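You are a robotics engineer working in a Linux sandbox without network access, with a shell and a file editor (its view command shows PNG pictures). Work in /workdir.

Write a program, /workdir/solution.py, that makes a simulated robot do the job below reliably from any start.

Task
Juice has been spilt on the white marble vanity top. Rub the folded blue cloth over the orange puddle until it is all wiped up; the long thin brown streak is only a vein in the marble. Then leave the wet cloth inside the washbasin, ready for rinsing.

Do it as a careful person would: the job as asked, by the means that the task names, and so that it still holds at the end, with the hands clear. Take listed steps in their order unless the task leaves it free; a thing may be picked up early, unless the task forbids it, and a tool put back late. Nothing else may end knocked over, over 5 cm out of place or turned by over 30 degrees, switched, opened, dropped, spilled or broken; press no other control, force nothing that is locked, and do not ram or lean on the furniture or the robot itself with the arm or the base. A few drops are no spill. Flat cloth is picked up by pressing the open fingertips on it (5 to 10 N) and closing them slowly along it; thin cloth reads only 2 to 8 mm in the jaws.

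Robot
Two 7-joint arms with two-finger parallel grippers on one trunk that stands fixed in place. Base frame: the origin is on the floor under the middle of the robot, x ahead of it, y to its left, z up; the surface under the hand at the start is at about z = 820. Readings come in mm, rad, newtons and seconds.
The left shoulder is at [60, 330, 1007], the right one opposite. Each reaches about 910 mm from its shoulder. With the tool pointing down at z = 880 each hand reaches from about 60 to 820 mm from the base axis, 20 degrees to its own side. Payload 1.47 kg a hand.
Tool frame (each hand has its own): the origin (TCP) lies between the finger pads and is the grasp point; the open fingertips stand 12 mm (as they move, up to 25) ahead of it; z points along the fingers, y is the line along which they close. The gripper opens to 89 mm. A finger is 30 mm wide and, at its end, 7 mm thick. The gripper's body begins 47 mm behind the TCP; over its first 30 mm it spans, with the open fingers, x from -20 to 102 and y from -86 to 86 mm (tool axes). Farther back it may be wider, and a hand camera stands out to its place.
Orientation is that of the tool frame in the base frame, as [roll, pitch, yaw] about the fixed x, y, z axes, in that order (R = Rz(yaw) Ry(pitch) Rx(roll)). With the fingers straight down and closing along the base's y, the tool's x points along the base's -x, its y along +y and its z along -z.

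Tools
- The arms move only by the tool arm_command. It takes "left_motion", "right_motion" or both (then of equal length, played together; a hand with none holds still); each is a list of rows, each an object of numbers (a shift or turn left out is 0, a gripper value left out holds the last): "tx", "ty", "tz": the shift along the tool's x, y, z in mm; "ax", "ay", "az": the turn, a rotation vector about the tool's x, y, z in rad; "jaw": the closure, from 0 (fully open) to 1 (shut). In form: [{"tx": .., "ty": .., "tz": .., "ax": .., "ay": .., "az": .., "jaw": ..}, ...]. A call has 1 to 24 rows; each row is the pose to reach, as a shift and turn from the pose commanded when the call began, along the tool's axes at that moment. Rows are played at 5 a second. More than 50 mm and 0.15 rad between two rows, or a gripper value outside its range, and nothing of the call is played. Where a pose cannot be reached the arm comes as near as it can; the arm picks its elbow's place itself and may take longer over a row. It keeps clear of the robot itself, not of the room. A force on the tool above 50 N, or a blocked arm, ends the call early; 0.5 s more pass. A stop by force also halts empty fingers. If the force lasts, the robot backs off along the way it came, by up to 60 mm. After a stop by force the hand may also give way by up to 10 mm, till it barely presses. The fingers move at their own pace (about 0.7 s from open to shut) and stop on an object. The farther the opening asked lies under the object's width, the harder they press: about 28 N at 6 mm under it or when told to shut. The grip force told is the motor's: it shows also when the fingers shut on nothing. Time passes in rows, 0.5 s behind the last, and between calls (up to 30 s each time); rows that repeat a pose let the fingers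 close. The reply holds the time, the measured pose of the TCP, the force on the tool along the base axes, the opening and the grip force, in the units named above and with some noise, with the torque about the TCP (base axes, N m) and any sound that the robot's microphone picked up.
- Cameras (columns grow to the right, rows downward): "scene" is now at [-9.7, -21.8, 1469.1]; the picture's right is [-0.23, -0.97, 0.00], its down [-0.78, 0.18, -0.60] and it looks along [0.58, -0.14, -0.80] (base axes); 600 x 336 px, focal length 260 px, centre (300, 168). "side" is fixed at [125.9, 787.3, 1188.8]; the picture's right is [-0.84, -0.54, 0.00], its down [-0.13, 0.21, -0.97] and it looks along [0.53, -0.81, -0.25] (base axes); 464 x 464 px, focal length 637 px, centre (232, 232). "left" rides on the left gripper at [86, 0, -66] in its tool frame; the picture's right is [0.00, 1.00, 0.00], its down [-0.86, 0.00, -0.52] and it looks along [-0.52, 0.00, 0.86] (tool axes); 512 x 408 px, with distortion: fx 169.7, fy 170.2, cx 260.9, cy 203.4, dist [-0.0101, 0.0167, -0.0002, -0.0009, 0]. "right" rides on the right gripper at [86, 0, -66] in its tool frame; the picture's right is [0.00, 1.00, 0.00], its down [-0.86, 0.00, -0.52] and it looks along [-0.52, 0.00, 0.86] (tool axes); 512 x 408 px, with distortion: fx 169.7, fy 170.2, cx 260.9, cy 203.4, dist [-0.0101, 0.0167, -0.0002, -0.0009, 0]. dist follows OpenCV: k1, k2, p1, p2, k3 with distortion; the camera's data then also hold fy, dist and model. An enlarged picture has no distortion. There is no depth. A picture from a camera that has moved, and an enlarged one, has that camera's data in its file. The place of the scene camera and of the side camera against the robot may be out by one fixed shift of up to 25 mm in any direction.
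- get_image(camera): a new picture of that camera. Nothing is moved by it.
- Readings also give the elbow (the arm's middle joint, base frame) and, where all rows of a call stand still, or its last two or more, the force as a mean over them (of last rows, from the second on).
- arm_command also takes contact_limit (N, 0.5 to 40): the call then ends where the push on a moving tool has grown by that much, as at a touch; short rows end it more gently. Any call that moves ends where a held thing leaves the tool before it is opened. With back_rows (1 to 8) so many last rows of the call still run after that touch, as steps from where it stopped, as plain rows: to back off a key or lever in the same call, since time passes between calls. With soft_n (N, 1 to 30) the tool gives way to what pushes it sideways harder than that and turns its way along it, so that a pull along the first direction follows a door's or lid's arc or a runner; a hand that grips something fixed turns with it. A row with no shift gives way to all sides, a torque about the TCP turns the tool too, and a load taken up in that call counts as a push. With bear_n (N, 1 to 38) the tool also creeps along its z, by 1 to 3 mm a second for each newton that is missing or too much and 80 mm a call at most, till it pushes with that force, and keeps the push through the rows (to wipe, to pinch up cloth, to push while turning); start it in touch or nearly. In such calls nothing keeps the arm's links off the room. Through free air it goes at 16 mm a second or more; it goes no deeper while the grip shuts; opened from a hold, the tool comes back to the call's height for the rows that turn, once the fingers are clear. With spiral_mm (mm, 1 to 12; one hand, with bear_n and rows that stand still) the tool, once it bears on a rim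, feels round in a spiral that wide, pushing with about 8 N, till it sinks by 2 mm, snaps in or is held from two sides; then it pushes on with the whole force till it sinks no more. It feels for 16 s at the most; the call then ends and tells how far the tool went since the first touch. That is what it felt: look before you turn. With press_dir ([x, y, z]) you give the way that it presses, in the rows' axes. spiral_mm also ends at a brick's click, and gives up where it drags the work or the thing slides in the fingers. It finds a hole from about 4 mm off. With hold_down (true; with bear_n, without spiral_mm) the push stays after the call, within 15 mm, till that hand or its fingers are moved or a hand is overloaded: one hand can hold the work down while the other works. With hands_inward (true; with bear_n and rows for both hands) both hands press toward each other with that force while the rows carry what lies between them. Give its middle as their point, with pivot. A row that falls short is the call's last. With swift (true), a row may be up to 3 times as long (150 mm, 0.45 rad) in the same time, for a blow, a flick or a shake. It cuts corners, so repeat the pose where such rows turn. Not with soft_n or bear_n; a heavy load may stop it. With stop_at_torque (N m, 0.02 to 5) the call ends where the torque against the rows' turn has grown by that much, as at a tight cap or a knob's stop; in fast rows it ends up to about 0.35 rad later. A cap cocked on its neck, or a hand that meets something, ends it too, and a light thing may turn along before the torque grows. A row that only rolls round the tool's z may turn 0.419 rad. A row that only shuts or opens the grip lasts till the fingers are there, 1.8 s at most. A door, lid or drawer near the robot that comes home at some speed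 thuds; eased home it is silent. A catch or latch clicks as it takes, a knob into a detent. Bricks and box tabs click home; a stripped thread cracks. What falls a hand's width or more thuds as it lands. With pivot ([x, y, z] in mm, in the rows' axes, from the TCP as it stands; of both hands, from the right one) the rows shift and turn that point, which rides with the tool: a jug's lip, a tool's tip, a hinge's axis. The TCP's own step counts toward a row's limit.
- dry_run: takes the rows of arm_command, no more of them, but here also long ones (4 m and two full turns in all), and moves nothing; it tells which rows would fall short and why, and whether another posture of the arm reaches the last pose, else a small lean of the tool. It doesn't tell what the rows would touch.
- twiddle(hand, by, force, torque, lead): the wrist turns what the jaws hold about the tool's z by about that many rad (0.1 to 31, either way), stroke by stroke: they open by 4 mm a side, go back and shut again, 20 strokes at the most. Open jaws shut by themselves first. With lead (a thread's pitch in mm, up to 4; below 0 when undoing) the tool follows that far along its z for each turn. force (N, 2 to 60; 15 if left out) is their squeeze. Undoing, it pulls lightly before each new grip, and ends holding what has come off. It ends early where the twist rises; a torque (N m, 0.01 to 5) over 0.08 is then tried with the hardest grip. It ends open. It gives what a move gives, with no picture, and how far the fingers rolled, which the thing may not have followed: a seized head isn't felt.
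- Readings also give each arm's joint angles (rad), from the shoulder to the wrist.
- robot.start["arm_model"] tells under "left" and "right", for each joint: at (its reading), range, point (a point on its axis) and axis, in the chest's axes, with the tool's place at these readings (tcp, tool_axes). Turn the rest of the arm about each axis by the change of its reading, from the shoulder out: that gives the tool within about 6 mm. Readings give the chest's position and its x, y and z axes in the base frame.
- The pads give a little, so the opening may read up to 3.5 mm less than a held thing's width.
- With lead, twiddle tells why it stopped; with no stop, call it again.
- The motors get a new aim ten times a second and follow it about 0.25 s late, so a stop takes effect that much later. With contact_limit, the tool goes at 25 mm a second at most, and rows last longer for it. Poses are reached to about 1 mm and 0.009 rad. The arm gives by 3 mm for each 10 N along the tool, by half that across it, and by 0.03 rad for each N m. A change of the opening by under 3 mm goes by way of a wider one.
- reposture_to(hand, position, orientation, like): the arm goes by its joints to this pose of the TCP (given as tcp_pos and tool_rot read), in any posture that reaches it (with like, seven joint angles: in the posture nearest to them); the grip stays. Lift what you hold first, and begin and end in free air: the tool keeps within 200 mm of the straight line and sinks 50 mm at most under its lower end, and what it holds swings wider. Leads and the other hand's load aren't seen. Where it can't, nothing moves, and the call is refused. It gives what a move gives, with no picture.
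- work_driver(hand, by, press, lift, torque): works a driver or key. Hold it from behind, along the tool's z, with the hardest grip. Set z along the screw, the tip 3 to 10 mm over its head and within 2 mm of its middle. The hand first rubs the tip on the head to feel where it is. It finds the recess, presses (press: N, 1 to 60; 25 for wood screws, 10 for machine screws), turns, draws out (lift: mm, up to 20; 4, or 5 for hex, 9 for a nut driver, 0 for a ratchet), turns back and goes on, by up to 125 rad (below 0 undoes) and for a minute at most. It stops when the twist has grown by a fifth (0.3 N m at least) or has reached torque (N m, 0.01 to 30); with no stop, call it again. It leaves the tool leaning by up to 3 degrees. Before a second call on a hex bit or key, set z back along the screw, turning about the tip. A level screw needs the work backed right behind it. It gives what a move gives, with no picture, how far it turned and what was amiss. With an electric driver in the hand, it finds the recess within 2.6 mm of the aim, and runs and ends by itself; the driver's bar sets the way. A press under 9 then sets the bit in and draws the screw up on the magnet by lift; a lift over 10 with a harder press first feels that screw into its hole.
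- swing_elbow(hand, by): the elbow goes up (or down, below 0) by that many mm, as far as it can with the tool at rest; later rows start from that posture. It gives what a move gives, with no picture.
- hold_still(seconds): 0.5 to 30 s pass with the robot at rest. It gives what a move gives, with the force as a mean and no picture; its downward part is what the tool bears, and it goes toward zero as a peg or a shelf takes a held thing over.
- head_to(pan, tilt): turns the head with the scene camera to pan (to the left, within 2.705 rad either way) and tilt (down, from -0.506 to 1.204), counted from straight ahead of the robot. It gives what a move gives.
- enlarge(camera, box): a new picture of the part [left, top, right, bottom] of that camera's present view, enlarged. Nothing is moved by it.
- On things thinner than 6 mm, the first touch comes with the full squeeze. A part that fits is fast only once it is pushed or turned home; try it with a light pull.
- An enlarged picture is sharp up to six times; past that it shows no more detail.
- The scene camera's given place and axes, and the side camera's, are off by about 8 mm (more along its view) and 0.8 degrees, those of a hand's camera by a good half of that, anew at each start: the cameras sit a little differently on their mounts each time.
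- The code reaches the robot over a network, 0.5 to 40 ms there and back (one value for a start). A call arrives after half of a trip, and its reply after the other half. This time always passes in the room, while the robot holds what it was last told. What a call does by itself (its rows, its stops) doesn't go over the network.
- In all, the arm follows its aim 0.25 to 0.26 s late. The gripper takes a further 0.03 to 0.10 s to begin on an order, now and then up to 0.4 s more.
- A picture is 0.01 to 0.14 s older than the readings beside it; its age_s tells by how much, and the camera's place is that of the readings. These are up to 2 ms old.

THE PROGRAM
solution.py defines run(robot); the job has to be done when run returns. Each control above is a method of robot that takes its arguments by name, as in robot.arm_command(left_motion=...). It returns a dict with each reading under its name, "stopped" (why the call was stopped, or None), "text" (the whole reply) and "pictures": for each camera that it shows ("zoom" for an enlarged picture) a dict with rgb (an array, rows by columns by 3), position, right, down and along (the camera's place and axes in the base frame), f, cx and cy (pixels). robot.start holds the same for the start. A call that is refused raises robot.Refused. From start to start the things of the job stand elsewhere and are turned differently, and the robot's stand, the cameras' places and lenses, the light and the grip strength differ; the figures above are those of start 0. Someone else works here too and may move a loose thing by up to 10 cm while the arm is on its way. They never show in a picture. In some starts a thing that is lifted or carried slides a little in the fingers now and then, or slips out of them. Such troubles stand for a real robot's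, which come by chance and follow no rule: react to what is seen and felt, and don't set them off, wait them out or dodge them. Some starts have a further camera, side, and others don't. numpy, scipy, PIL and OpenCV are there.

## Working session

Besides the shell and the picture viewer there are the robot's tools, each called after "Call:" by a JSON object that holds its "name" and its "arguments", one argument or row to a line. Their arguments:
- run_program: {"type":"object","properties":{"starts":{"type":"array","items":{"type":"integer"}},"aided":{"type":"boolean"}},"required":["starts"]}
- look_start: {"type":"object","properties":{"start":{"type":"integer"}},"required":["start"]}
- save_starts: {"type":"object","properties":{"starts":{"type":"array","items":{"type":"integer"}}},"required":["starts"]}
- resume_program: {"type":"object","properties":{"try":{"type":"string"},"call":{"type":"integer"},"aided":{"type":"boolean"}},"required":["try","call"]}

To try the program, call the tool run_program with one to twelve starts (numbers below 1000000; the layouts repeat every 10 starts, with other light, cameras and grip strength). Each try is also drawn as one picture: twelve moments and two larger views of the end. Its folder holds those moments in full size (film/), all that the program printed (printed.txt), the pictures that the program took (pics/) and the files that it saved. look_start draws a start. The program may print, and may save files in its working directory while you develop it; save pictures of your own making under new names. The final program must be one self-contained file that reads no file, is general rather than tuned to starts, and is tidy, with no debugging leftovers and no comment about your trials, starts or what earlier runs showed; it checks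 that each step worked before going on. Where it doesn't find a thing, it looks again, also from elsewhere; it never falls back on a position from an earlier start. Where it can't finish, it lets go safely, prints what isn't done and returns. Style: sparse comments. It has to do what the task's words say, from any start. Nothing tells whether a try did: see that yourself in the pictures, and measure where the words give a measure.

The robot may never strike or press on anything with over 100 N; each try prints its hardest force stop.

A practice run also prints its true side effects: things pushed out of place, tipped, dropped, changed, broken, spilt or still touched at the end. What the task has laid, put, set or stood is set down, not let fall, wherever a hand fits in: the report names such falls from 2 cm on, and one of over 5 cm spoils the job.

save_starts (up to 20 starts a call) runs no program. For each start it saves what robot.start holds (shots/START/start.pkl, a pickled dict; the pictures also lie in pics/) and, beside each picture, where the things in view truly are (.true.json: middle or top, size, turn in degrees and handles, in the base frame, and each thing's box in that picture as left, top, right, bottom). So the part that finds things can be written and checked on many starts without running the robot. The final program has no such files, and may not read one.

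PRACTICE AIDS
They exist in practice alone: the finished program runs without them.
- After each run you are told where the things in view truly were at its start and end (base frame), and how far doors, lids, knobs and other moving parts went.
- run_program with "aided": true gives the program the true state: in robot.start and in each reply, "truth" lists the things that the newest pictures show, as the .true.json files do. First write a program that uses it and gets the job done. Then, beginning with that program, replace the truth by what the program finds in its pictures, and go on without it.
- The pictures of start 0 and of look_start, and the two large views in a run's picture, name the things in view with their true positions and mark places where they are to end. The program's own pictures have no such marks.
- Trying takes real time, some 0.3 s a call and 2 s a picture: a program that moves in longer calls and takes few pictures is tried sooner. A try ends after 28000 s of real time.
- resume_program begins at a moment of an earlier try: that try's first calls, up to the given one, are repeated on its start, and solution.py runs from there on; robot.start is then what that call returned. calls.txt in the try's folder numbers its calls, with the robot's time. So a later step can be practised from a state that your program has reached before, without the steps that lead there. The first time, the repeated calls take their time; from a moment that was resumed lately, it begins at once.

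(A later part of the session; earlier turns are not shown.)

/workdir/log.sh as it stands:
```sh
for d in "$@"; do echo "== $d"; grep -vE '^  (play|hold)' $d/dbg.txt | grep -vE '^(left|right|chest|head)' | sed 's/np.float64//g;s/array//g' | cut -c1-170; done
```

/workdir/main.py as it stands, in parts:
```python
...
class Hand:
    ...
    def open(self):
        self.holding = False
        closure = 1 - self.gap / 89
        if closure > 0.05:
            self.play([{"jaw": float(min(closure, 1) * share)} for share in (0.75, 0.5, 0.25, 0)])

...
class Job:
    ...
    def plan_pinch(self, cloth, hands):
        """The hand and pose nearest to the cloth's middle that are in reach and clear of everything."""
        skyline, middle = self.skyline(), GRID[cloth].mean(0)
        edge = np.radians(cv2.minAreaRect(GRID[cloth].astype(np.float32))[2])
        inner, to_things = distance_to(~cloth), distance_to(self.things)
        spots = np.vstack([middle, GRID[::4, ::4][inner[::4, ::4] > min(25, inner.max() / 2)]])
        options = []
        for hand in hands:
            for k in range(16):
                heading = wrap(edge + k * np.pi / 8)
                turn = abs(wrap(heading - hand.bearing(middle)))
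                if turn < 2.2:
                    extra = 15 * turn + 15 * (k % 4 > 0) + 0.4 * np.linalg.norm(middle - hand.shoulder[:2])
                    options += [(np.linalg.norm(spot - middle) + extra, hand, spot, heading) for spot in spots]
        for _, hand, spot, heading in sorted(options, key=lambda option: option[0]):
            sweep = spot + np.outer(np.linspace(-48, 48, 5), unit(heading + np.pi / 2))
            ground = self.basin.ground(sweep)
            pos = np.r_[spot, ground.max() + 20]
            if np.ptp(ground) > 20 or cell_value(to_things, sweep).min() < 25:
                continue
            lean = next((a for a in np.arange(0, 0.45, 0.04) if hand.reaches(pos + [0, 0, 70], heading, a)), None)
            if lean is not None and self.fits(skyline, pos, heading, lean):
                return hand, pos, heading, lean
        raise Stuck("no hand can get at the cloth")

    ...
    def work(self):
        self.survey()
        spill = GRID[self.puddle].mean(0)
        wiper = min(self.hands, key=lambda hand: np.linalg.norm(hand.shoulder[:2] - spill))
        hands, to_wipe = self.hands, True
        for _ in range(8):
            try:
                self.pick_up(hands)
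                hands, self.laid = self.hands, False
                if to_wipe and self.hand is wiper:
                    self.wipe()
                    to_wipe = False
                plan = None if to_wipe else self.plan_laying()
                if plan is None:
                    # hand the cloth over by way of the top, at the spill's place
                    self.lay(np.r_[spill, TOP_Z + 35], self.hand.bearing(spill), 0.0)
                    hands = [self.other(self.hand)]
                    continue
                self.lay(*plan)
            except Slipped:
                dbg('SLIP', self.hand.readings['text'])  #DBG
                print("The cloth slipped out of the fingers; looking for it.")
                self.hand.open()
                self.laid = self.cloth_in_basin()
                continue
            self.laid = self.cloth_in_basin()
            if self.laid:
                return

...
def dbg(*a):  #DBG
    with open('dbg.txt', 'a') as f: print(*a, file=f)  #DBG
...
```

Call:
{"name": "run_program", "arguments": {
  "starts": [41,42,48,50,43,49,58,52]
}}

```text
start 41: the program ran to its end; ended at 140 s after 85 calls; force stops 0; side effects: none; picture: runs/014_start41/film.png
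truly, at the start (base frame, mm): microfibre cloth middle [595.0, 204.0, 827.0]; basin bowl top [640.0, -240.0, 838.0], turned -90.0 degrees; right vanity drawer middle [316.0, -329.0, 732.0], slid to 0.0 (shut 0.0, open 300.0); middle vanity drawer middle [317.0, 210.0, 733.0], slid to 0.0 (shut 0.0, open 300.0); nail brush middle [309.0, 450.0, 837.0], turned -90.0 degrees; tap lever middle [850.0, -222.0, 1093.0], turned to -0.0 degrees (shut 0.0, open 24.0)
truly, at the end (base frame, mm): microfibre cloth middle [637.0, -238.0, 862.0]; nail brush middle [309.0, 450.0, 837.0], turned -90.0 degrees; right vanity drawer middle [316.0, -329.0, 732.0], slid to 0.0 (shut 0.0, open 300.0); middle vanity drawer middle [317.0, 210.0, 733.0], slid to 0.0 (shut 0.0, open 300.0)
truly, parts that move: right vanity drawer slides from 0 (shut) to 300 (open) mm: 0 at the start, 0 to 0 on the way, 0 at the end; middle vanity drawer slides from 0 (shut) to 300 (open) mm: 0 at the start, 0 to 0 on the way, 0 at the end; tap lever turns from 0 (shut) to 24 (open) degrees: -0 at the start, -0 to -0 on the way, -0 at the end; demister key slides from 0 (shut) to 2 (open) mm: -0 at the start, -0 to -0 on the way, -0 at the end; mirror light key slides from 0 (shut) to 2 (open) mm: -0 at the start, -0 to -0 on the way, -0 at the end; spray trigger turns from 0 (shut) to 24 (open) degrees: -0 at the start, -0 to -0 on the way, -0 at the end
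('right',)
Done: the juice is wiped up and the cloth lies in the basin.

start 42: the program ran to its end; ended at 132 s after 85 calls; force stops 0; side effects: none; picture: runs/014_start42/film.png
truly, at the start (base frame, mm): microfibre cloth middle [595.0, 254.0, 827.0]; basin bowl top [640.0, -190.0, 838.0], turned -90.0 degrees; middle vanity drawer middle [317.0, 260.0, 733.0], slid to 0.0 (shut 0.0, open 300.0); right vanity drawer middle [316.0, -279.0, 732.0], slid to 0.0 (shut 0.0, open 300.0)
truly, at the end (base frame, mm): microfibre cloth middle [633.0, -180.0, 861.0]; basin bowl top [640.0, -190.0, 838.0], turned -90.0 degrees; right vanity drawer middle [316.0, -279.0, 732.0], slid to 0.0 (shut 0.0, open 300.0); middle vanity drawer middle [317.0, 260.0, 733.0], slid to 0.0 (shut 0.0, open 300.0)
truly, parts that move: middle vanity drawer slides from 0 (shut) to 300 (open) mm: 0 at the start, 0 to 0 on the way, 0 at the end; right vanity drawer slides from 0 (shut) to 300 (open) mm: 0 at the start, 0 to 0 on the way, 0 at the end; tap lever turns from 0 (shut) to 24 (open) degrees: -0 at the start, -0 to -0 on the way, -0 at the end; spray trigger turns from 0 (shut) to 24 (open) degrees: -0 at the start, -0 to -0 on the way, -0 at the end
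('search', 9)
Done: the juice is wiped up and the cloth lies in the basin.

start 48: the program ran to its end; ended at 59 s after 39 calls; force stops 0; side effects: blue cloth was laid on the spill, not wiped over it; picture: runs/014_start48/film.png
truly, at the start (base frame, mm): microfibre cloth middle [695.0, 254.0, 827.0]; basin bowl top [740.0, -190.0, 838.0], turned -90.0 degrees; nail brush middle [500.0, 408.0, 837.0], turned -90.0 degrees; middle vanity drawer middle [417.0, 260.0, 733.0], slid to 0.0 (shut 0.0, open 300.0); right vanity drawer middle [416.0, -279.0, 732.0], slid to 0.0 (shut 0.0, open 300.0)
truly, at the end (base frame, mm): microfibre cloth middle [695.0, 253.0, 839.0]; basin bowl top [740.0, -190.0, 838.0], turned -90.0 degrees; nail brush middle [500.0, 408.0, 837.0], turned -90.0 degrees; right vanity drawer middle [416.0, -279.0, 732.0], slid to 0.0 (shut 0.0, open 300.0); middle vanity drawer middle [417.0, 260.0, 733.0], slid to 0.0 (shut 0.0, open 300.0)
truly, parts that move: middle vanity drawer slides from 0 (shut) to 300 (open) mm: 0 at the start, 0 to 0 on the way, 0 at the end; right vanity drawer slides from 0 (shut) to 300 (open) mm: 0 at the start, 0 to 0 on the way, 0 at the end
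('stuck',)
Had to stop: test.
Not done: the juice is not all wiped up.
Not done: the cloth is not in the basin.

start 50: the program ran to its end; ended at 126 s after 77 calls; force stops 0; side effects: none; picture: runs/014_start50/film.png
truly, at the start (base frame, mm): microfibre cloth middle [695.0, 254.0, 827.0]; basin bowl top [740.0, -190.0, 838.0], turned -90.0 degrees; right vanity drawer middle [416.0, -279.0, 732.0], slid to 0.0 (shut 0.0, open 300.0); middle vanity drawer middle [417.0, 260.0, 733.0], slid to 0.0 (shut 0.0, open 300.0)
truly, at the end (base frame, mm): microfibre cloth middle [724.0, -187.0, 862.0]; basin bowl top [740.0, -190.0, 838.0], turned -90.0 degrees; middle vanity drawer middle [417.0, 260.0, 733.0], slid to 0.0 (shut 0.0, open 300.0); right vanity drawer middle [416.0, -279.0, 732.0], slid to 0.0 (shut 0.0, open 300.0); fan switch middle [327.0, -590.0, 1392.0], turned to -5.0 degrees (shut -5.0, open 5.0); light switch middle [289.0, -590.0, 1392.0], turned to 5.0 degrees (shut -5.0, open 5.0); nail brush middle [500.0, 611.0, 837.0], turned -90.0 degrees
truly, parts that move: right vanity drawer slides from 0 (shut) to 300 (open) mm: 0 at the start, 0 to 0 on the way, 0 at the end; middle vanity drawer slides from 0 (shut) to 300 (open) mm: 0 at the start, 0 to 0 on the way, 0 at the end; fan switch turns from -5 (shut) to 5 (open) degrees: -5 at the start, -5 to -5 on the way, -5 at the end; light switch turns from -5 (shut) to 5 (open) degrees: 5 at the start, 5 to 5 on the way, 5 at the end; tap lever turns from 0 (shut) to 24 (open) degrees: -0 at the start, -0 to -0 on the way, -0 at the end; tap temperature collar turns from -45 (shut) to 45 (open) degrees: -0 at the start, -0 to -0 on the way, -0 at the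 end; spray trigger turns from 0 (shut) to 24 (open) degrees: -0 at the start, -0 to -0 on the way, -0 at the end
('early', (-45, 335), 1020, 0.0, 0.1)
The cloth slipped out of the fingers; looking for it.
Done: the juice is wiped up and the cloth lies in the basin.

start 43: the program ran to its end; ended at 123 s after 75 calls; force stops 0; side effects: none; picture: runs/014_start43/film.png
truly, at the start (base frame, mm): microfibre cloth middle [645.0, 204.0, 827.0]; basin bowl top [690.0, -240.0, 838.0], turned -90.0 degrees; middle vanity drawer middle [367.0, 210.0, 733.0], slid to 0.0 (shut 0.0, open 300.0); nail brush middle [509.0, 450.0, 837.0], turned -90.0 degrees; right vanity drawer middle [366.0, -329.0, 732.0], slid to 0.0 (shut 0.0, open 300.0)
truly, at the end (base frame, mm): microfibre cloth middle [685.0, -231.0, 863.0]; basin bowl top [690.0, -240.0, 838.0], turned -90.0 degrees; nail brush middle [509.0, 450.0, 837.0], turned -90.0 degrees; right vanity drawer middle [366.0, -329.0, 732.0], slid to 0.0 (shut 0.0, open 300.0); middle vanity drawer middle [367.0, 210.0, 733.0], slid to 0.0 (shut 0.0, open 300.0)
truly, parts that move: middle vanity drawer slides from 0 (shut) to 300 (open) mm: 0 at the start, 0 to 0 on the way, 0 at the end; right vanity drawer slides from 0 (shut) to 300 (open) mm: 0 at the start, 0 to 0 on the way, 0 at the end; tap lever turns from 0 (shut) to 24 (open) degrees: -0 at the start, -0 to -0 on the way, -0 at the end; tap temperature collar turns from -45 (shut) to 45 (open) degrees: -0 at the start, -0 to -0 on the way, -0 at the end; spray trigger turns from 0 (shut) to 24 (open) degrees: -0 at the start, -0 to -0 on the way, -0 at the end
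('early', (70, 470), 1000, 0.0, 0.3)
The cloth slipped out of the fingers; looking for it.
Done: the juice is wiped up and the cloth lies in the basin.

start 49: the program ran to its end; ended at 165 s after 102 calls; force stops 0; side effects: none; picture: runs/014_start49/film.png
truly, at the start (base frame, mm): microfibre cloth middle [595.0, 154.0, 827.0]; basin bowl top [640.0, -290.0, 838.0], turned -90.0 degrees; middle vanity drawer middle [317.0, 160.0, 733.0], slid to 0.0 (shut 0.0, open 300.0); nail brush middle [236.0, 400.0, 837.0], turned -90.0 degrees; right vanity drawer middle [316.0, -379.0, 732.0], slid to 0.0 (shut 0.0, open 300.0)
truly, at the end (base frame, mm): microfibre cloth middle [650.0, -285.0, 860.0]; basin bowl top [640.0, -290.0, 838.0], turned -90.0 degrees; nail brush middle [236.0, 400.0, 837.0], turned -90.0 degrees; right vanity drawer middle [316.0, -379.0, 732.0], slid to 0.0 (shut 0.0, open 300.0); middle vanity drawer middle [317.0, 160.0, 733.0], slid to 0.0 (shut 0.0, open 300.0)
truly, parts that move: middle vanity drawer slides from 0 (shut) to 300 (open) mm: 0 at the start, 0 to 0 on the way, 0 at the end; right vanity drawer slides from 0 (shut) to 300 (open) mm: 0 at the start, 0 to 0 on the way, 0 at the end; left vanity drawer slides from 0 (shut) to 220 (open) mm: 0 at the start, 0 to 0 on the way, 0 at the end; tap lever turns from 0 (shut) to 24 (open) degrees: -0 at the start, -0 to -0 on the way, -0 at the end; tap temperature collar turns from -45 (shut) to 45 (open) degrees: -0 at the start, -0 to -0 on the way, -0 at the end; spray trigger turns from 0 (shut) to 24 (open) degrees: -0 at the start, -0 to -0 on the way, -0 at the end
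('early', (-250, 230), 1030, 0.0, 0.0)
The cloth slipped out of the fingers; looking for it.
Done: the juice is wiped up and the cloth lies in the basin.

start 58: the program ran to its end; ended at 122 s after 74 calls; force stops 0; side effects: none; picture: runs/014_start58/film.png
truly, at the start (base frame, mm): microfibre cloth middle [695.0, 254.0, 827.0]; basin bowl top [740.0, -190.0, 838.0], turned -90.0 degrees; nail brush middle [500.0, 408.0, 837.0], turned -90.0 degrees; middle vanity drawer middle [417.0, 260.0, 733.0], slid to 0.0 (shut 0.0, open 300.0)
truly, at the end (base frame, mm): microfibre cloth middle [745.0, -185.0, 865.0]; nail brush middle [500.0, 408.0, 837.0], turned -90.0 degrees; right vanity drawer middle [416.0, -278.0, 732.0], slid to 0.0 (shut 0.0, open 300.0); middle vanity drawer middle [417.0, 260.0, 733.0], slid to 0.0 (shut 0.0, open 300.0)
truly, parts that move: middle vanity drawer slides from 0 (shut) to 300 (open) mm: 0 at the start, 0 to 0 on the way, 0 at the end; right vanity drawer slides from 0 (shut) to 300 (open) mm: 0 at the start, 0 to 0 on the way, 0 at the end; tap lever turns from 0 (shut) to 24 (open) degrees: -0 at the start, -0 to -0 on the way, -0 at the end; tap temperature collar turns from -45 (shut) to 45 (open) degrees: -0 at the start, -0 to -0 on the way, -0 at the end; spray trigger turns from 0 (shut) to 24 (open) degrees: -0 at the start, -0 to -0 on the way, -0 at the end
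('carry', (-110, 215), 1090, 0.6)
The cloth slipped out of the fingers; looking for it.
Done: the juice is wiped up and the cloth lies in the basin.

start 52: the program ran to its end; ended at 144 s after 86 calls; force stops 0; side effects: none; picture: runs/014_start52/film.png
truly, at the start (base frame, mm): microfibre cloth middle [595.0, 254.0, 827.0]; basin bowl top [640.0, -190.0, 838.0], turned -90.0 degrees; middle vanity drawer middle [317.0, 260.0, 733.0], slid to 0.0 (shut 0.0, open 300.0); right vanity drawer middle [316.0, -279.0, 732.0], slid to 0.0 (shut 0.0, open 300.0)
truly, at the end (base frame, mm): microfibre cloth middle [649.0, -178.0, 859.0]; basin bowl top [640.0, -190.0, 838.0], turned -90.0 degrees; right vanity drawer middle [316.0, -279.0, 732.0], slid to 0.0 (shut 0.0, open 300.0); middle vanity drawer middle [317.0, 260.0, 733.0], slid to 0.0 (shut 0.0, open 300.0)
truly, parts that move: middle vanity drawer slides from 0 (shut) to 300 (open) mm: 0 at the start, 0 to 0 on the way, 0 at the end; right vanity drawer slides from 0 (shut) to 300 (open) mm: 0 at the start, 0 to 0 on the way, 0 at the end; spray trigger turns from 0 (shut) to 24 (open) degrees: -0 at the start, -0 to -0 on the way, -0 at the end
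('rub', 30)
The cloth slipped out of the fingers; looking for it.
Done: the juice is wiped up and the cloth lies in the basin.
```

```bash
cd /workdir; bash log.sh runs/014_start{41,42,50,43,49,58,52} | grep -vE 'swing|^  (high|low)' | cut -c1-120; python - <<'E'
import glob,re
for f in sorted(glob.glob('runs/014_*/dbg.txt')):
    t=open(f).read()
    E=[eval(m) for m in re.findall(r'elbow (\[[^\]]*\])',t)]
    F=[max(map(abs,eval(m))) for m in re.findall(r' F (\[[^\]]*\])',t)]
    print(f,'elbow y',min(e[1] for e in E),max(e[1] for e in E),'x',min(e[0] for e in E),'Fmax',max(F),set(re.sub(r'row \d+','',m)[:80] for m in re.findall(r'stopped.*',t)))
E
```

```text
== runs/014_start41
SCENARIO ('right',)
basin [ 640. -240.] 0.0 1.36 0.64
puddle [371.86927772  95.37131231] things 627
plan right [595. 203. 840.] [ 2. 23.] cloth [595. 203.] 37187.5
  touch (([610., 204.]), (26368.75))
lay right [372.  95. 855.] [54.  0.]
plan left [353.  81. 840.] [-37.   0.] cloth [353.  81.] 20243.75
  touch (([352.,  99.]), (26500.0))
inspect [339, 0, 510, 186] 1.0 0.98 things 1128 orange max/mean 0.007 -0.0 [(2693, 0.33000001311302185)]
juice 6143.75 [371.86927772  95.37131231]
rub 110 9.0 80
inspect [338, 0, 510, 186] 1.0 0.98 things 1111 orange max/mean 0.005 -0.0 [(2675, 0.33000001311302185)]
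lay left [ 626. -226.  873.] [-45.  26.]
in basin 0.24 0.5
== runs/014_start42
SCENARIO ('search', 9)
basin [ 635. -190.] 0.0 1.15 0.58
basin [ 635. -190.] 0.0 1.36 0.77
basin [ 635. -190.] 0.0 1.87 0.98
basin [ 635. -190.] 0.0 2.15 1.05
basin [ 635. -190.] 0.0 2.3 1.13
basin [ 635. -190.] 0.0 2.47 1.16
basin [ 640. -190.] 0.0 2.84 1.19
basin [ 640. -190.] 0.0 3.13 1.3
basin [ 640. -190.] 0.0 3.41 1.38
basin [ 640. -190.] 0.0 3.59 1.61
puddle [369.7540568  145.71754564] things 301
plan left [530. 256. 840.] [0. 0.] cloth [530. 256.] 11600.0
plan left [596. 255. 840.] [0. 0.] cloth [596. 255.] 35543.75
  touch (([595., 254.]), (37668.75))
inspect [338, 0, 510, 185] 1.0 0.97 things 301 orange max/mean 0.388 0.335 [(6943, 0.5400000214576721), (2612, 0.3400000
juice 6225.0 [369.13905622 150.45933735]
rub 90 50.0 80
inspect [338, 0, 510, 185] 1.0 0.97 things 649 orange max/mean 0.005 0.0 [(2925, 0.3400000035762787)]
lay left [ 625. -177.  873.] [-42.  17.]
in basin 0.26 0.51
== runs/014_start50
SCENARIO ('early', (-45, 335), 1020, 0.0, 0.1)
basin [ 740. -195.] 0.0 1.14 0.6
puddle [471.4369035  147.28791092] things 777
plan left [695. 252. 840.] [0. 0.] cloth [695. 252.] 35837.5
  touch (([697., 251.]), (36331.25))
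SLIP clock: 42.9
in basin 1.36 1.65
plan left [700. 144. 840.] [94.  0.] cloth [700. 144.] 26831.25
  touch (([698., 139.]), (31743.75))
inspect [338, 0, 510, 184] 1.0 0.98 things 777 orange max/mean 0.379 0.339 [(6700, 0.550000011920929), (2700, 0.34999999
juice 6050.0 [471.93956612 150.06714876]
rub 90 5.0 81
inspect [339, 0, 510, 185] 1.0 0.98 things 777 orange max/mean 0.005 0.0 [(2906, 0.3400000035762787)]
lay left [ 716. -177.  873.] [-38.  36.]
in basin 0.26 0.61
== runs/014_start43
SCENARIO ('early', (70, 470), 1000, 0.0, 0.3)
basin [ 690. -240.] 0.0 1.01 0.47
puddle [419.43061441  95.98516949] things 703
plan left [638. 200. 840.] [0. 0.] cloth [638. 200.] 34050.0
  touch (([649., 205.]), (33681.25))
SLIP clock: 38.8
in basin 1.89 2.21
plan left [770. 232. 840.] [0. 9.] cloth [770. 232.] 26937.5
  touch (([766., 233.]), (28225.0))
inspect [340, 0, 510, 185] 1.0 0.97 things 703 orange max/mean 0.389 0.327 [(6750, 0.5400000214576721), (3206, 0.3400000
juice 6025.0 [424.21421162 100.83506224]
rub 90 48.0 80
inspect [338, 0, 510, 185] 1.0 0.98 things 703 orange max/mean 0.008 0.001 [(3206, 0.3400000035762787)]
lay left [ 675. -227.  873.] [-42.  36.]
in basin 0.25 0.49
== runs/014_start49
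SCENARIO ('early', (-250, 230), 1030, 0.0, 0.0)
basin [ 645. -290.] 0.0 1.18 0.5
puddle [375.29882604  52.82550694] things 677
plan left [597. 158. 840.] [0. 0.] cloth [597. 158.] 35225.0
  touch (([593., 150.]), (35256.25))
SLIP clock: 39.5
in basin 1.53 2.03
plan right [376. -58. 840.] [25.  0.] cloth [376. -58.] 26887.5
  touch (([367., -54.]), (31150.0))
lay right [375.  53. 855.] [51.  0.]
plan left [384.  58. 840.] [-45.   0.] cloth [384.  58.] 21368.75
  touch (([373.,  61.]), (28243.75))
inspect [339, 0, 510, 185] 1.0 0.95 things 1103 orange max/mean 0.002 -0.004 [(2662, 0.3400000035762787)]
juice 5856.25 [375.29882604  52.82550694]
rub 90 5.0 73
inspect [338, 0, 510, 185] 1.0 0.96 things 1058 orange max/mean 0.001 -0.004 [(2662, 0.3400000035762787)]
lay left [ 631. -275.  873.] [-47.  38.]
in basin 0.26 0.49
== runs/014_start58
SCENARIO ('carry', (-110, 215), 1090, 0.6)
basin [ 740. -195.] 0.0 0.87 0.48
puddle [470.17696909 144.95264207] things 850
plan left [696. 253. 840.] [2. 0.] cloth [696. 253.] 37850.0
  touch (([692., 254.]), (42412.5))
inspect [337, 0, 510, 185] 1.0 0.97 things 1039 orange max/mean 0.385 0.347 [(7187, 0.5400000214576721), (3131, 0.340000
juice 6487.5 [468.8800578  144.49181118]
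rub 90 4.0 81
inspect [337, 0, 510, 186] 1.0 0.98 things 1023 orange max/mean 0.007 0.001 [(3212, 0.33000001311302185)]
SLIP clock: 81.4
in basin 0.73 0.93
plan left [650. -10. 911.] [-70.   7.] cloth [669. -24.] 14143.75
  touch (([679., -36.]), (14225.0))
lay left [ 716. -177.  873.] [-38.  36.]
in basin 0.25 0.58
== runs/014_start52
SCENARIO ('rub', 30)
basin [ 645. -190.] 0.0 1.21 0.5
puddle [373.38582677 140.56840551] things 749
plan left [603. 248. 840.] [0. 0.] cloth [603. 248.] 37800.0
plan left [590. 260. 840.] [0. 0.] cloth [590. 260.] 38881.25
  touch (([579., 255.]), (47737.5))
inspect [339, 0, 510, 186] 1.0 0.97 things 749 orange max/mean 0.379 0.287 [(7412, 0.5400000214576721), (2193, 0.3300000
juice 6681.25 [362.64031805 151.54817587]
rub 90 15.0 81
SLIP clock: 62.0
in basin 1.63 2.02
plan left [382. 120. 840.] [-76.   0.] cloth [382. 120.] 25462.5
  touch (([396., 140.]), (39706.25))
inspect [336, 0, 510, 186] 1.0 0.97 things 749 orange max/mean 0.006 0.0 [(3056, 0.33000001311302185)]
juice 6681.25 [362.64031805 151.54817587]
rub 90 15.0 81
inspect [337, 0, 510, 186] 1.0 0.97 things 749 orange max/mean 0.007 0.0 [(3118, 0.33000001311302185)]
lay left [ 630. -177.  873.] [-42.  17.]
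in basin 0.26 0.53
runs/014_start41/dbg.txt elbow y -431.2 469.8 x -53.0 Fmax 9.8 {'stopped in  (left hand): the force on the tool changed by as much as was asked; ', 'stopped in  (right hand): the force on the tool changed by as much as was asked;'}
runs/014_start42/dbg.txt elbow y -424.0 387.4 x -176.2 Fmax 10.3 {'stopped in  (left hand): the force on the tool changed by as much as was asked; '}
runs/014_start43/dbg.txt elbow y -435.9 405.1 x -48.6 Fmax 9.5 {'stopped in  (left hand): the force on the tool changed by as much as was asked; '}
runs/014_start48/dbg.txt elbow y -427.4 383.4 x -50.9 Fmax 8.5 {'stopped in  (left hand): the force on the tool changed by as much as was asked; '}
runs/014_start49/dbg.txt elbow y -444.0 429.6 x -56.4 Fmax 9.8 {'stopped in  (left hand): the force on the tool changed by as much as was asked; ', 'stopped in  (right hand): the force on the tool changed by as much as was asked;'}
runs/014_start50/dbg.txt elbow y -417.6 385.9 x -50.3 Fmax 10.7 {'stopped in  (left hand): the force on the tool changed by as much as was asked; '}
runs/014_start52/dbg.txt elbow y -411.9 424.7 x -57.5 Fmax 9.7 {'stopped in  (left hand): the force on the tool changed by as much as was asked; '}
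runs/014_start58/dbg.txt elbow y -389.5 413.9 x -49.4 Fmax 9.8 {'stopped in  (left hand): the force on the tool changed by as much as was asked; '}
```

View /workdir/runs/014_start49/film.png

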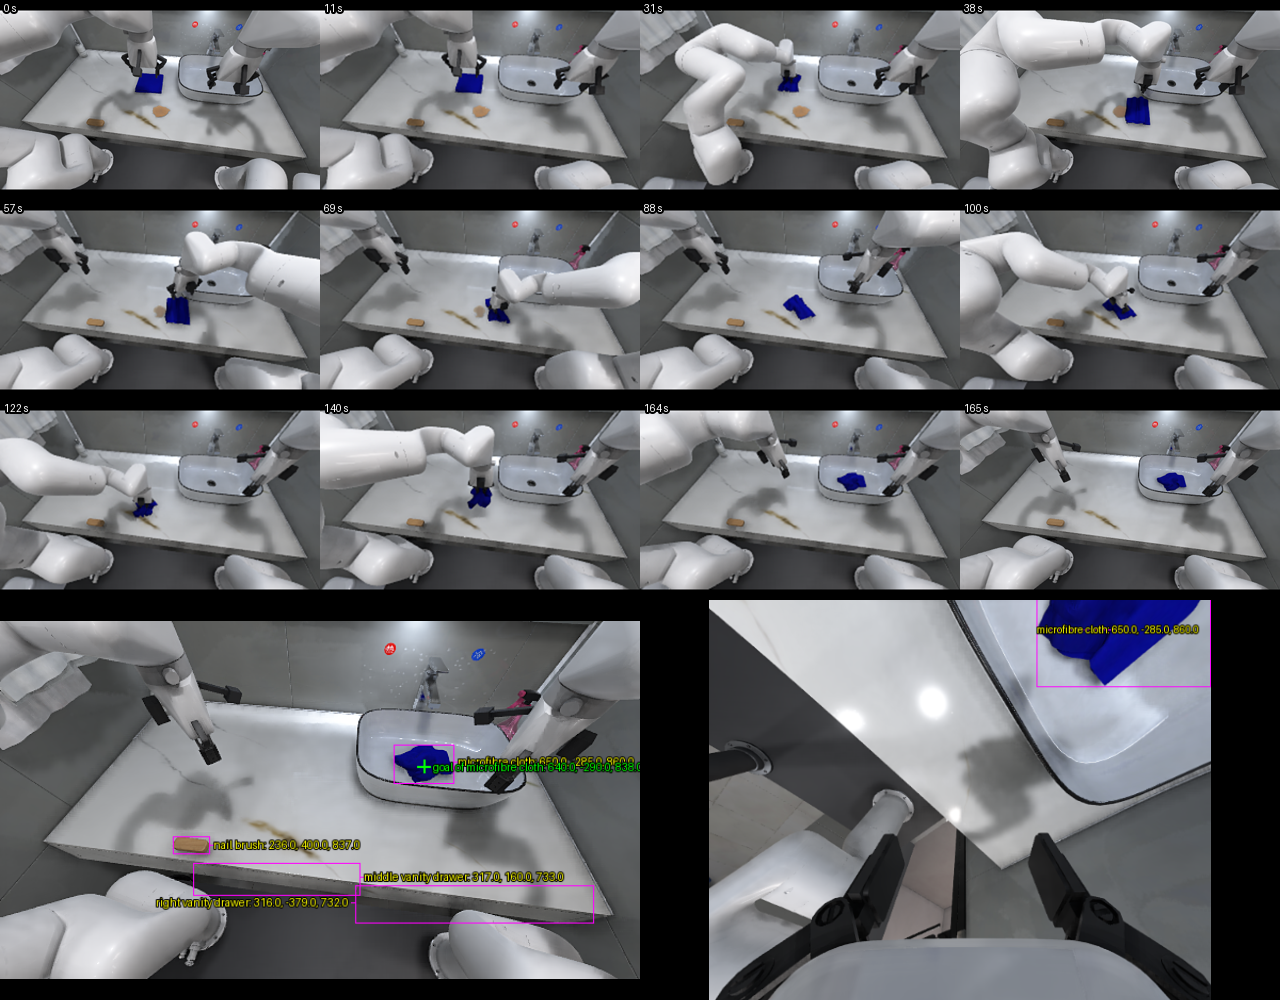

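```bash
cd /workdir && python - <<'E'
s=open('main.py').read()
def rep(a,b):
    global s
    assert s.count(a)==1,(a,s.count(a)); s=s.replace(a,b)
rep('''        """The hand and pose nearest to the cloth's middle that are in reach and clear of everything."""''',
    '''        """The pose nearest to the cloth's middle that is in reach and clear, for the first hand if it can be."""''')
rep("+ 0.4 * np.linalg.norm(middle - hand.shoulder[:2])","+ 80 * hands.index(hand)")
rep('''        wiper = min(self.hands, key=lambda hand: np.linalg.norm(hand.shoulder[:2] - spill))
''','''        self.hands.sort(key=lambda hand: np.linalg.norm(hand.shoulder[:2] - spill))
''')
rep("if to_wipe and self.hand is wiper:","if to_wipe and self.hand is self.hands[0]:")
open('main.py','w').write(s)
E
python - <<'E'
import glob
from PIL import Image, ImageDraw, ImageOps
import numpy as np
ims=[]
for d in sorted(glob.glob('/workdir/runs/009_*')):
    fs=sorted(glob.glob(d+'/pics/*zoom.png'))
    if len(fs)<2: continue
    a=np.asarray(Image.open(fs[-1]).convert('RGB').resize((390,320))).astype(float); m=np.median(a,(0,1))
    i=Image.fromarray(np.clip((a-m)*3+150,0,255).astype(np.uint8)); ImageDraw.Draw(i).text((3,3),d[-8:],fill=(255,0,0)); ims.append(i)
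sh=Image.new('RGB',(1560,960))
for k,i in enumerate(ims): sh.paste(i,(k%4*390,k//4*320))
sh.save('/workdir/my/a.png')
E
```

```text
(no output)
```

View /workdir/my/a.png

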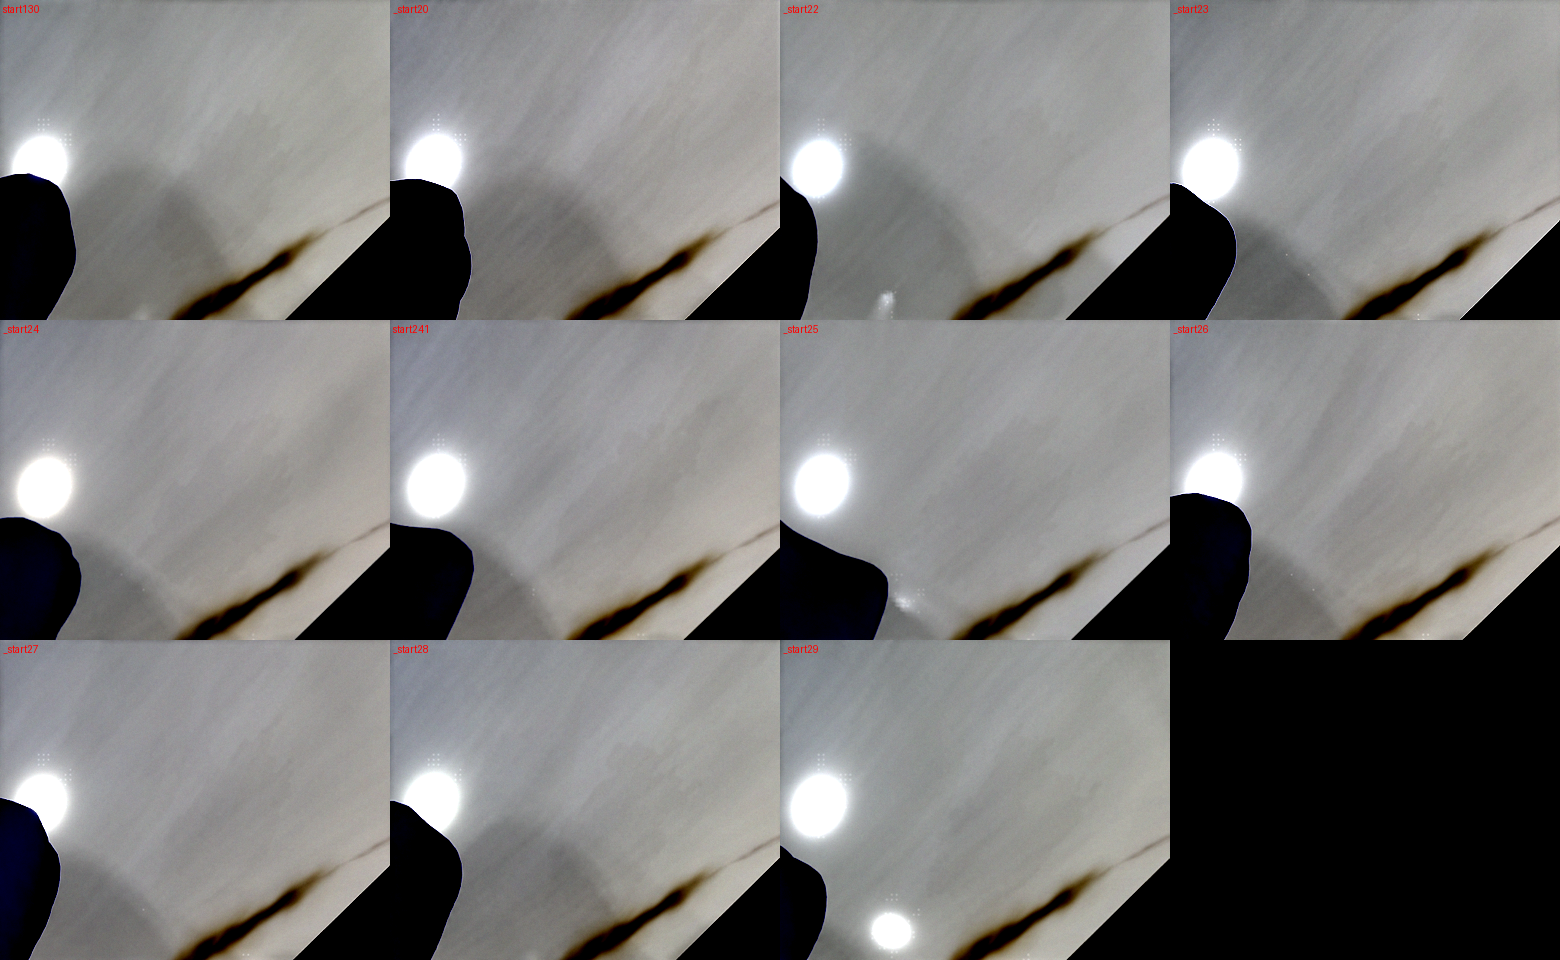

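```bash
cd /workdir && grep -v '#DBG' main.py > solution.py && python -m py_compile solution.py && (python -m pyflakes solution.py 2>/dev/null; awk 'length>120' solution.py; grep -n 'dbg\|open(' solution.py; wc -l solution.py; sed -n '/^# ---- robot/,$p' solution.py)
```

```text
370:    def open(self):
499:            hand.open()
528:            hand.open()
623:        hand.open()
651:                self.hand.open()
666:            self.hand.open()
682 solution.py
# ---- robot ----

class Hand:
    def __init__(self, robot, readings, name):
        self.robot, self.readings, self.name = robot, readings, name
        model = readings["arm_model"][name]
        self.shoulder = np.add(readings["chest position"], model["point"][0])
        self.side = np.sign(self.shoulder[1])
        self.roll_sign = -np.sign(np.dot(model["axis"][6], model["tool_axes"][2]))
        self.holding = False

    @property
    def pos(self):
        return np.array(self.readings[self.name + "_tcp_pos"], float)

    @property
    def rot(self):
        return Rotation.from_euler("xyz", self.readings[self.name + "_tool_rot"])

    @property
    def gap(self):
        return self.readings[self.name + "_finger_gap"]

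    def angles(self):
        x = self.rot.apply([1, 0, 0])
        return np.arctan2(x[1], x[0]), np.arcsin(x[2])

    def bearing(self, xy):
        """The heading that points away from the shoulder."""
        return np.arctan2(xy[1] - self.shoulder[1], xy[0] - self.shoulder[0])

    def reaches(self, pos, heading, lean):
        along = attitude(heading, lean).apply([0, 0, 1])
        span = pos - TOOL_LENGTH * along - self.shoulder
        axial = span @ along
        return np.hypot(axial, np.linalg.norm(span - axial * along) - WRIST_OFFSET) <= WRIST_REACH

    def drawn_in(self, pos, heading, lean):
        """pos, shifted toward the shoulder as far as reach asks for."""
        inward = np.r_[-unit(self.bearing(pos)), 0]
        shifted = (pos + inward * shift for shift in range(0, 300, 5))
        return next((p for p in shifted if self.reaches(p, heading, lean)), pos)

    def above(self, pos, heading, lean, height):
        """Where the tool stands when drawn back from pos along the fingers up to height."""
        along = attitude(heading, lean).apply([0, 0, 1])
        return self.drawn_in(pos + along * (height - pos[2]) / along[2], heading, lean)

    def picture(self):
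        return self.robot.get_image(camera=self.name)["pictures"][self.name]

    def play(self, rows, **options):
        reply = self.robot.arm_command(**{self.name + "_motion": rows}, **options)
        self.readings.update(reply)
        if self.holding and (reply["stopped"] or self.gap < FIRM_GAP):
            self.check_hold()
        return reply["stopped"]

    def check_hold(self):
        self.readings.update(self.robot.hold_still(seconds=0.5))
        pic = self.picture()
        between = [(x, 0, z) for x in (0, 15, 25) for z in (0, 10, 20)]
        u, v, _ = project(pic, self.pos + self.rot.apply(between))
        if self.gap < EMPTY_GAP or not is_blue(pic["rgb"])[v.astype(int), u.astype(int)].any():
            self.holding = False
            raise Slipped("the cloth slipped out of the fingers")

    def row(self, pos, rot):
        back = self.rot.inv()
        values = [*back.apply(pos - self.pos), *(back * rot).as_rotvec()]
        return dict(zip(("tx", "ty", "tz", "ax", "ay", "az"), map(float, values)))

    def line_to(self, pos, heading, lean, step):
        """Poses (x, y, z, heading, lean) on a straight way, turning so that the wrist joint stays in range."""
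        now = np.r_[self.pos, self.angles()]
        goal = np.r_[pos, now[3], now[4] if lean is None else lean]
        if heading is not None:
            roll = self.readings[self.name + "_joint angles"][6]
            turns = wrap(heading - now[3]) + 2 * np.pi * np.array([0, -1, 1])
            goal[3] += turns[np.argmin(abs(roll + self.roll_sign * turns))]
        count = int(max(np.linalg.norm((goal - now)[:3]) / step, np.hypot(*(goal - now)[3:]) / 0.12)) + 1
        return np.linspace(now, goal, count + 1)[1:]

    def tuck_elbow(self):
        """Raise an elbow that stands out to the side, where a wall may be."""
        if self.side * (self.readings[self.name + "_elbow"][1] - self.shoulder[1]) > 40:
            self.readings.update(self.robot.swing_elbow(hand=self.name, by=80))

    def move(self, pos, heading=None, lean=None, step=35.0):
        self.tuck_elbow()
        for _ in range(4):
            stopped = None
            for part in in_calls(self.line_to(pos, heading, lean, step)):
                stopped = self.play([self.row(p[:3], attitude(*p[3:])) for p in part])
                if stopped:
                    break
            if stopped and ("force" in stopped or "block" in stopped):
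                raise Stuck(f"the {self.name} arm met something on its way")
            if np.linalg.norm(self.pos - pos) < 15:
                return
        raise Stuck(f"the {self.name} hand does not reach {np.round(pos)}")

    def touch_down(self, lowest, force):
        """Sink until something pushes back with force; False if nothing does above lowest."""
        while self.pos[2] > lowest + 3:
            depths = np.arange(5.0, min(self.pos[2] - lowest, 115) + 5, 5)
            before = self.pos[2]
            if self.play([self.row(self.pos - [0, 0, d], self.rot) for d in depths], contact_limit=force):
                return True
            if self.pos[2] > before - 1:
                break
        return False

    def bear(self, rows, force):
        down = self.rot.inv().apply([0, 0, -1])
        return self.play(rows, bear_n=force, press_dir=[float(c) for c in down])

    def pinch(self, force):
        self.bear([{"tz": 0.0}] * 4, force)
        self.bear([{"jaw": k / 10} for k in range(1, 11)] + [{"jaw": 1.0}] * 2, force)

    def rub(self, path, force):
        points = subdivide(np.vstack([self.pos[:2], path]), 22)
        for part in in_calls(points):
            if self.bear([self.row(np.r_[p, self.pos[2]], self.rot) for p in part], force):
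                return

    def open(self):
        self.holding = False
        closure = 1 - self.gap / 89
        if closure > 0.05:
            self.play([{"jaw": float(min(closure, 1) * share)} for share in (0.75, 0.5, 0.25, 0)])

    def back_out(self, height=CARRY_Z):
        if height - self.pos[2] > 10:
            self.move(self.above(self.pos, *self.angles(), height), step=25)

    def park(self, out=0.0):
        """Go to rest at least that far out to the side, in short legs so that the elbow stays in."""
        self.back_out()
        rest = [360, self.side * max(out, 305), CARRY_Z + 25, 0]
        for pose in np.linspace(np.r_[self.pos, self.angles()[1]], rest, 4)[1:]:
            self.move(pose[:3], lean=pose[3])


# ---- the job ----

class Job:
    def __init__(self, robot):
        self.robot = robot
        readings = dict(robot.start)
        self.hands = [Hand(robot, readings, name) for name in ("left", "right")]
        self.hand = self.source = None
        self.basin = self.puddle = None
        self.things = union([])
        self.rubbed = self.wiped = self.laid = False

    def other(self, hand):
        return next(other for other in self.hands if other is not hand)

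    def take(self, hand):
        """Make hand the working one, with the other out of its way."""
        if hand is not self.hand:
            idle = self.other(hand)
            idle.park(0 if self.puddle is None else 370 + idle.side * GRID[self.puddle][:, 1].mean())
            self.hand = hand

    def views(self):
        """Pictures from the hands where they are, then from other places, then from the head."""
        hands = sorted(self.hands, key=lambda hand: hand is not self.hand)
        for hand in hands:
            hand.back_out()
            yield hand.picture()
        for hand in hands:
            self.take(hand)
            for x, y in ((480, 180), (450, 380), (330, 230)):
                hand.move([x, y * hand.side, CARRY_Z + 10], 0.0, 0.45)
                yield hand.picture()
        self.hand.park()
        for pan in (0.0, 0.5, -0.5):
            self.robot.head_to(pan=pan, tilt=0.85)
            yield self.robot.get_image(camera="scene")["pictures"]["scene"]

    def survey(self):
        pics = [self.robot.start["pictures"][hand.name] for hand in self.hands]
        self.take(self.hands[0])
        pics.append(self.hands[1].picture())
        votes, more = sum(map(rim_votes, pics)), self.views()
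        while True:
            self.basin = self.basin or find_basin(votes)
            for pic in pics if self.basin else []:
                marble = Marble(pic, self.basin)
                self.puddle = marble.puddle()
                if self.puddle is not None:
                    self.note_things(marble)
                    return
            pics.append(next(more, None))
            if pics[-1] is None:
                raise Stuck("the puddle was not found" if self.basin else "the basin was not found")
            votes += rim_votes(pics[-1])

    def note_things(self, marble):
        """Keep track of the loose wooden things that the hand and the cloth must not push."""
        found = union(blob for blob, _ in marble.patches() if not (blob & self.puddle).any())
        self.things = found | (self.things & ~marble.seen)

    def skyline(self):
        """The height that the hand's body has to stay above, with a margin to the sides."""
        height = np.maximum(self.basin.ground(GRID), TOP_Z + 45 * self.things)
        height[self.basin.tap(GRID)] = TOP_Z + TAP_RISE
        return ndi.maximum_filter(height, 15)

    @staticmethod
    def fits(skyline, pos, heading, lean):
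        body = pos + attitude(heading, lean).apply(HULL)
        return bool((body[:, 2] > cell_value(skyline, body[:, :2]) + 5).all())

    def locate_cloth(self):
        for pic in self.views():
            cloth = find_cloth(pic, self.basin)
            if cloth is not None:
                return cloth
        raise Stuck("the cloth was not found")

    def plan_pinch(self, cloth, hands):
        """The pose nearest to the cloth's middle that is in reach and clear, for the first hand if it can be."""
        skyline, middle = self.skyline(), GRID[cloth].mean(0)
        edge = np.radians(cv2.minAreaRect(GRID[cloth].astype(np.float32))[2])
        inner, to_things = distance_to(~cloth), distance_to(self.things)
        spots = np.vstack([middle, GRID[::4, ::4][inner[::4, ::4] > min(25, inner.max() / 2)]])
        options = []
        for hand in hands:
            for k in range(16):
                heading = wrap(edge + k * np.pi / 8)
                turn = abs(wrap(heading - hand.bearing(middle)))
                if turn < 2.2:
                    extra = 15 * turn + 15 * (k % 4 > 0) + 80 * hands.index(hand)
                    options += [(np.linalg.norm(spot - middle) + extra, hand, spot, heading) for spot in spots]
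        for _, hand, spot, heading in sorted(options, key=lambda option: option[0]):
            sweep = spot + np.outer(np.linspace(-48, 48, 5), unit(heading + np.pi / 2))
            ground = self.basin.ground(sweep)
            pos = np.r_[spot, ground.max() + 20]
            if np.ptp(ground) > 20 or cell_value(to_things, sweep).min() < 25:
                continue
            lean = next((a for a in np.arange(0, 0.45, 0.04) if hand.reaches(pos + [0, 0, 70], heading, a)), None)
            if lean is not None and self.fits(skyline, pos, heading, lean):
                return hand, pos, heading, lean
        raise Stuck("no hand can get at the cloth")

    def approach_cloth(self, hands):
        """Come down on the cloth in stages, looking at each whether it still lies there."""
        cloth = self.locate_cloth()
        for _ in range(6):
            hand, pos, heading, lean = self.plan_pinch(cloth, hands)
            self.take(hand)
            high = hand.above(pos, heading, lean, max(TOP_Z + RIM_RISE + 60, pos[2] + 100))
            hand.open()
            hand.move(np.r_[hand.pos[:2], max(hand.pos[2], high[2])])
            hand.move(high, heading, lean)
            planned = GRID[cloth].mean(0)
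            draped = self.basin.covers(GRID[cloth]).any()
            for stage, slack in (("high", 12), ("low", 25), ("touch", np.inf if draped else 35)):
                if stage == "low":
                    hand.move(pos + [0, 0, 55], heading, lean, step=20)
                elif stage == "touch" and not hand.touch_down(TOP_Z + 5, 4):
                    raise Stuck("nothing was felt under the fingers")
                seen = find_cloth(hand.picture(), self.basin)
                if seen is None or np.linalg.norm(GRID[seen].mean(0) - planned) > slack:
                    break
            else:
                return pos, heading, lean
            if stage != "high":
                hand.move(high, step=25)
                seen = find_cloth(hand.picture(), self.basin)
            cloth = self.locate_cloth() if seen is None else seen
        raise Stuck("the hand could not be placed on the cloth")

    def pick_up(self, hands):
        for attempt in range(4):
            self.source = self.approach_cloth(hands)
            hand = self.hand
            hand.pinch(PINCH_N + min(attempt, 2))
            if hand.gap > (FIRM_GAP if attempt < 2 else EMPTY_GAP):
                hand.holding = True
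                return
            hand.open()
        raise Stuck("the cloth could not be pinched up")

    def lookouts(self):
        """Poses that show the spill's place beside the held cloth, those over bare marble first."""
        hand, middle = self.hand, GRID[self.puddle].mean(0)
        room = distance_to(self.things | self.basin.covers(GRID))
        poses = []
        for angle in np.radians([20, 35, 90, 5, 75, 50]):
            heading = hand.side * (angle - np.pi / 2)
            pos = np.r_[middle + 235 * unit(hand.side * angle) - 65 * unit(heading), TOP_Z + 230]
            if hand.reaches(pos, heading, 0):
                poses.append((pos, heading))
        return sorted(poses, key=lambda pose: -min(cell_value(room, pose[0][:2]), 130))

    def inspect(self):
        """A sharp look at the spill's place."""
        hand, zone = self.hand, distance_to(self.puddle) < 70
        hand.back_out(TOP_Z + 200)
        for pos, heading in self.lookouts():
            hand.move(pos, heading, 0, step=30)
            pic = hand.picture()
            self.note_things(Marble(pic, self.basin))
            u, v, seen = project(pic, at_height(GRID[zone], TOP_Z))
            box = [int(f(c[seen])) for f in (np.min, np.max) for c in (u, v)]
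            marble = Marble(self.robot.enlarge(camera=hand.name, box=box)["pictures"]["zoom"], self.basin)
            if marble.seen[self.puddle].mean() > 0.98 and marble.seen[zone].mean() > 0.8:
                return marble
        raise Stuck("the spill's place cannot be seen")

    def juice_left(self):
        marble = self.inspect()
        if not self.rubbed:
            closer = marble.puddle()
            self.puddle = self.puddle if closer is None else closer
            return self.puddle
        return marble.stains() & (distance_to(self.puddle) < 110) & (distance_to(self.things) > 15)

    def plan_rubbing(self, juice):
        """Strokes that enter from the side away from the basin and stand off from all that is near."""
        hand, skyline, middle = self.hand, self.skyline(), GRID[juice].mean(0)
        away = self.basin.axes[1] * np.sign(self.basin.local(middle)[1])
        entry = middle + away * (((GRID[juice] - middle) @ away).max() + 50)
        to_things, to_basin = distance_to(self.things), distance_to(self.basin.covers(GRID))
        options = product((90, 110, 130, 150), (0.8, 0.5, 1.1, 1.4, 0.1, -0.4, -0.9))
        for standoff, turn in sorted(options, key=lambda option: option[0] + 30 * abs(option[1] - 0.8)):
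            crowded = (to_things < 95) | (to_basin < standoff)
            nearest_free = GRID[tuple(ndi.distance_transform_edt(crowded, return_indices=True)[1])]
            heading = hand.bearing(middle) + hand.side * turn
            strokes = subdivide(np.vstack([entry, zigzag(GRID[juice], heading)]), 17)
            path = cell_value(nearest_free, np.vstack([entry, strokes]))
            if all(self.fits(skyline, np.r_[p, TOP_Z + 35], heading, 0) for p in path):
                return path, heading
        raise Stuck("there is no room for the hand at the puddle")

    def rub_over(self, juice):
        hand = self.hand
        path, heading = self.plan_rubbing(juice)
        hand.move(np.r_[path[0], TOP_Z + 190], heading, 0, step=30)
        hand.move(np.r_[path[0], TOP_Z + 70], step=15)
        if not hand.touch_down(TOP_Z + 10, 5):
            raise Stuck("the top was not felt under the cloth")
        hand.bear([{"tz": 0.0}] * 4, RUB_N)
        hand.rub(path[1:], RUB_N)
        self.rubbed = True

    def wipe(self):
        juice = self.juice_left()
        for _ in range(5):
            if not juice.any():
                break
            self.rub_over(juice)
            juice = self.juice_left()
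        self.wiped = not juice.any()

    def plan_laying(self):
        """A pose on the basin's floor, as near to the drain as reach, rim and tap allow."""
        hand, skyline = self.hand, self.skyline()
        heading = hand.bearing(self.basin.centre)
        for short in (20, 30, 40, 55, 70):
            pos = np.r_[self.basin.centre - short * unit(heading), TOP_Z + FLOOR_RISE + 35]
            for lean in np.arange(0.3, 0.67, 0.04):
                if hand.reaches(pos, heading, lean) and self.fits(skyline, pos, heading, lean):
                    return pos, heading, lean
        return None

    def lay(self, pos, heading, lean):
        """Carry the cloth over the rim's height to pos, lower it till it is borne, and let go."""
        hand = self.hand
        hand.back_out()
        hand.move(hand.above(pos, heading, lean, CARRY_Z), heading, lean, step=30)
        hand.move(hand.above(pos, heading, lean, pos[2] + 60), step=15)
        hand.move(pos + [0, 0, 25], step=8)
        if not hand.touch_down(TOP_Z + 10, 4):
            raise Stuck("nothing was felt under the cloth")
        hand.open()
        hand.back_out()

    def cloth_in_basin(self):
        radius = self.basin.radius(GRID[self.locate_cloth()])
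        return radius.max() < 0.95 and radius.mean() < 0.65

    def work(self):
        self.survey()
        spill = GRID[self.puddle].mean(0)
        self.hands.sort(key=lambda hand: np.linalg.norm(hand.shoulder[:2] - spill))
        hands, to_wipe = self.hands, True
        for _ in range(8):
            try:
                self.pick_up(hands)
                hands, self.laid = self.hands, False
                if to_wipe and self.hand is self.hands[0]:
                    self.wipe()
                    to_wipe = False
                plan = None if to_wipe else self.plan_laying()
                if plan is None:
                    # hand the cloth over by way of the top, at the spill's place
                    self.lay(np.r_[spill, TOP_Z + 35], self.hand.bearing(spill), 0.0)
                    hands = [self.other(self.hand)]
                    continue
                self.lay(*plan)
            except Slipped:
                print("The cloth slipped out of the fingers; looking for it.")
                self.hand.open()
                self.laid = self.cloth_in_basin()
                continue
            self.laid = self.cloth_in_basin()
            if self.laid:
                return

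    def put_back(self):
        if self.hand and self.hand.holding:
            self.lay(*self.source)

    def withdraw(self):
        if self.hand:
            if self.hand.holding:
                self.hand.touch_down(TOP_Z + 10, 4)
            self.hand.open()
            self.hand.park()


def run(robot):
    job = Job(robot)
    for step in (job.work, job.put_back, job.withdraw):
        try:
            step()
        except (Stuck, robot.Refused) as reason:
            print(f"Had to stop: {reason}.")
    if not job.wiped:
        print("Not done: the juice is not all wiped up.")
    if not job.laid:
        print("Not done: the cloth is not in the basin.")
    if job.wiped and job.laid:
        print("Done: the juice is wiped up and the cloth lies in the basin.")
```

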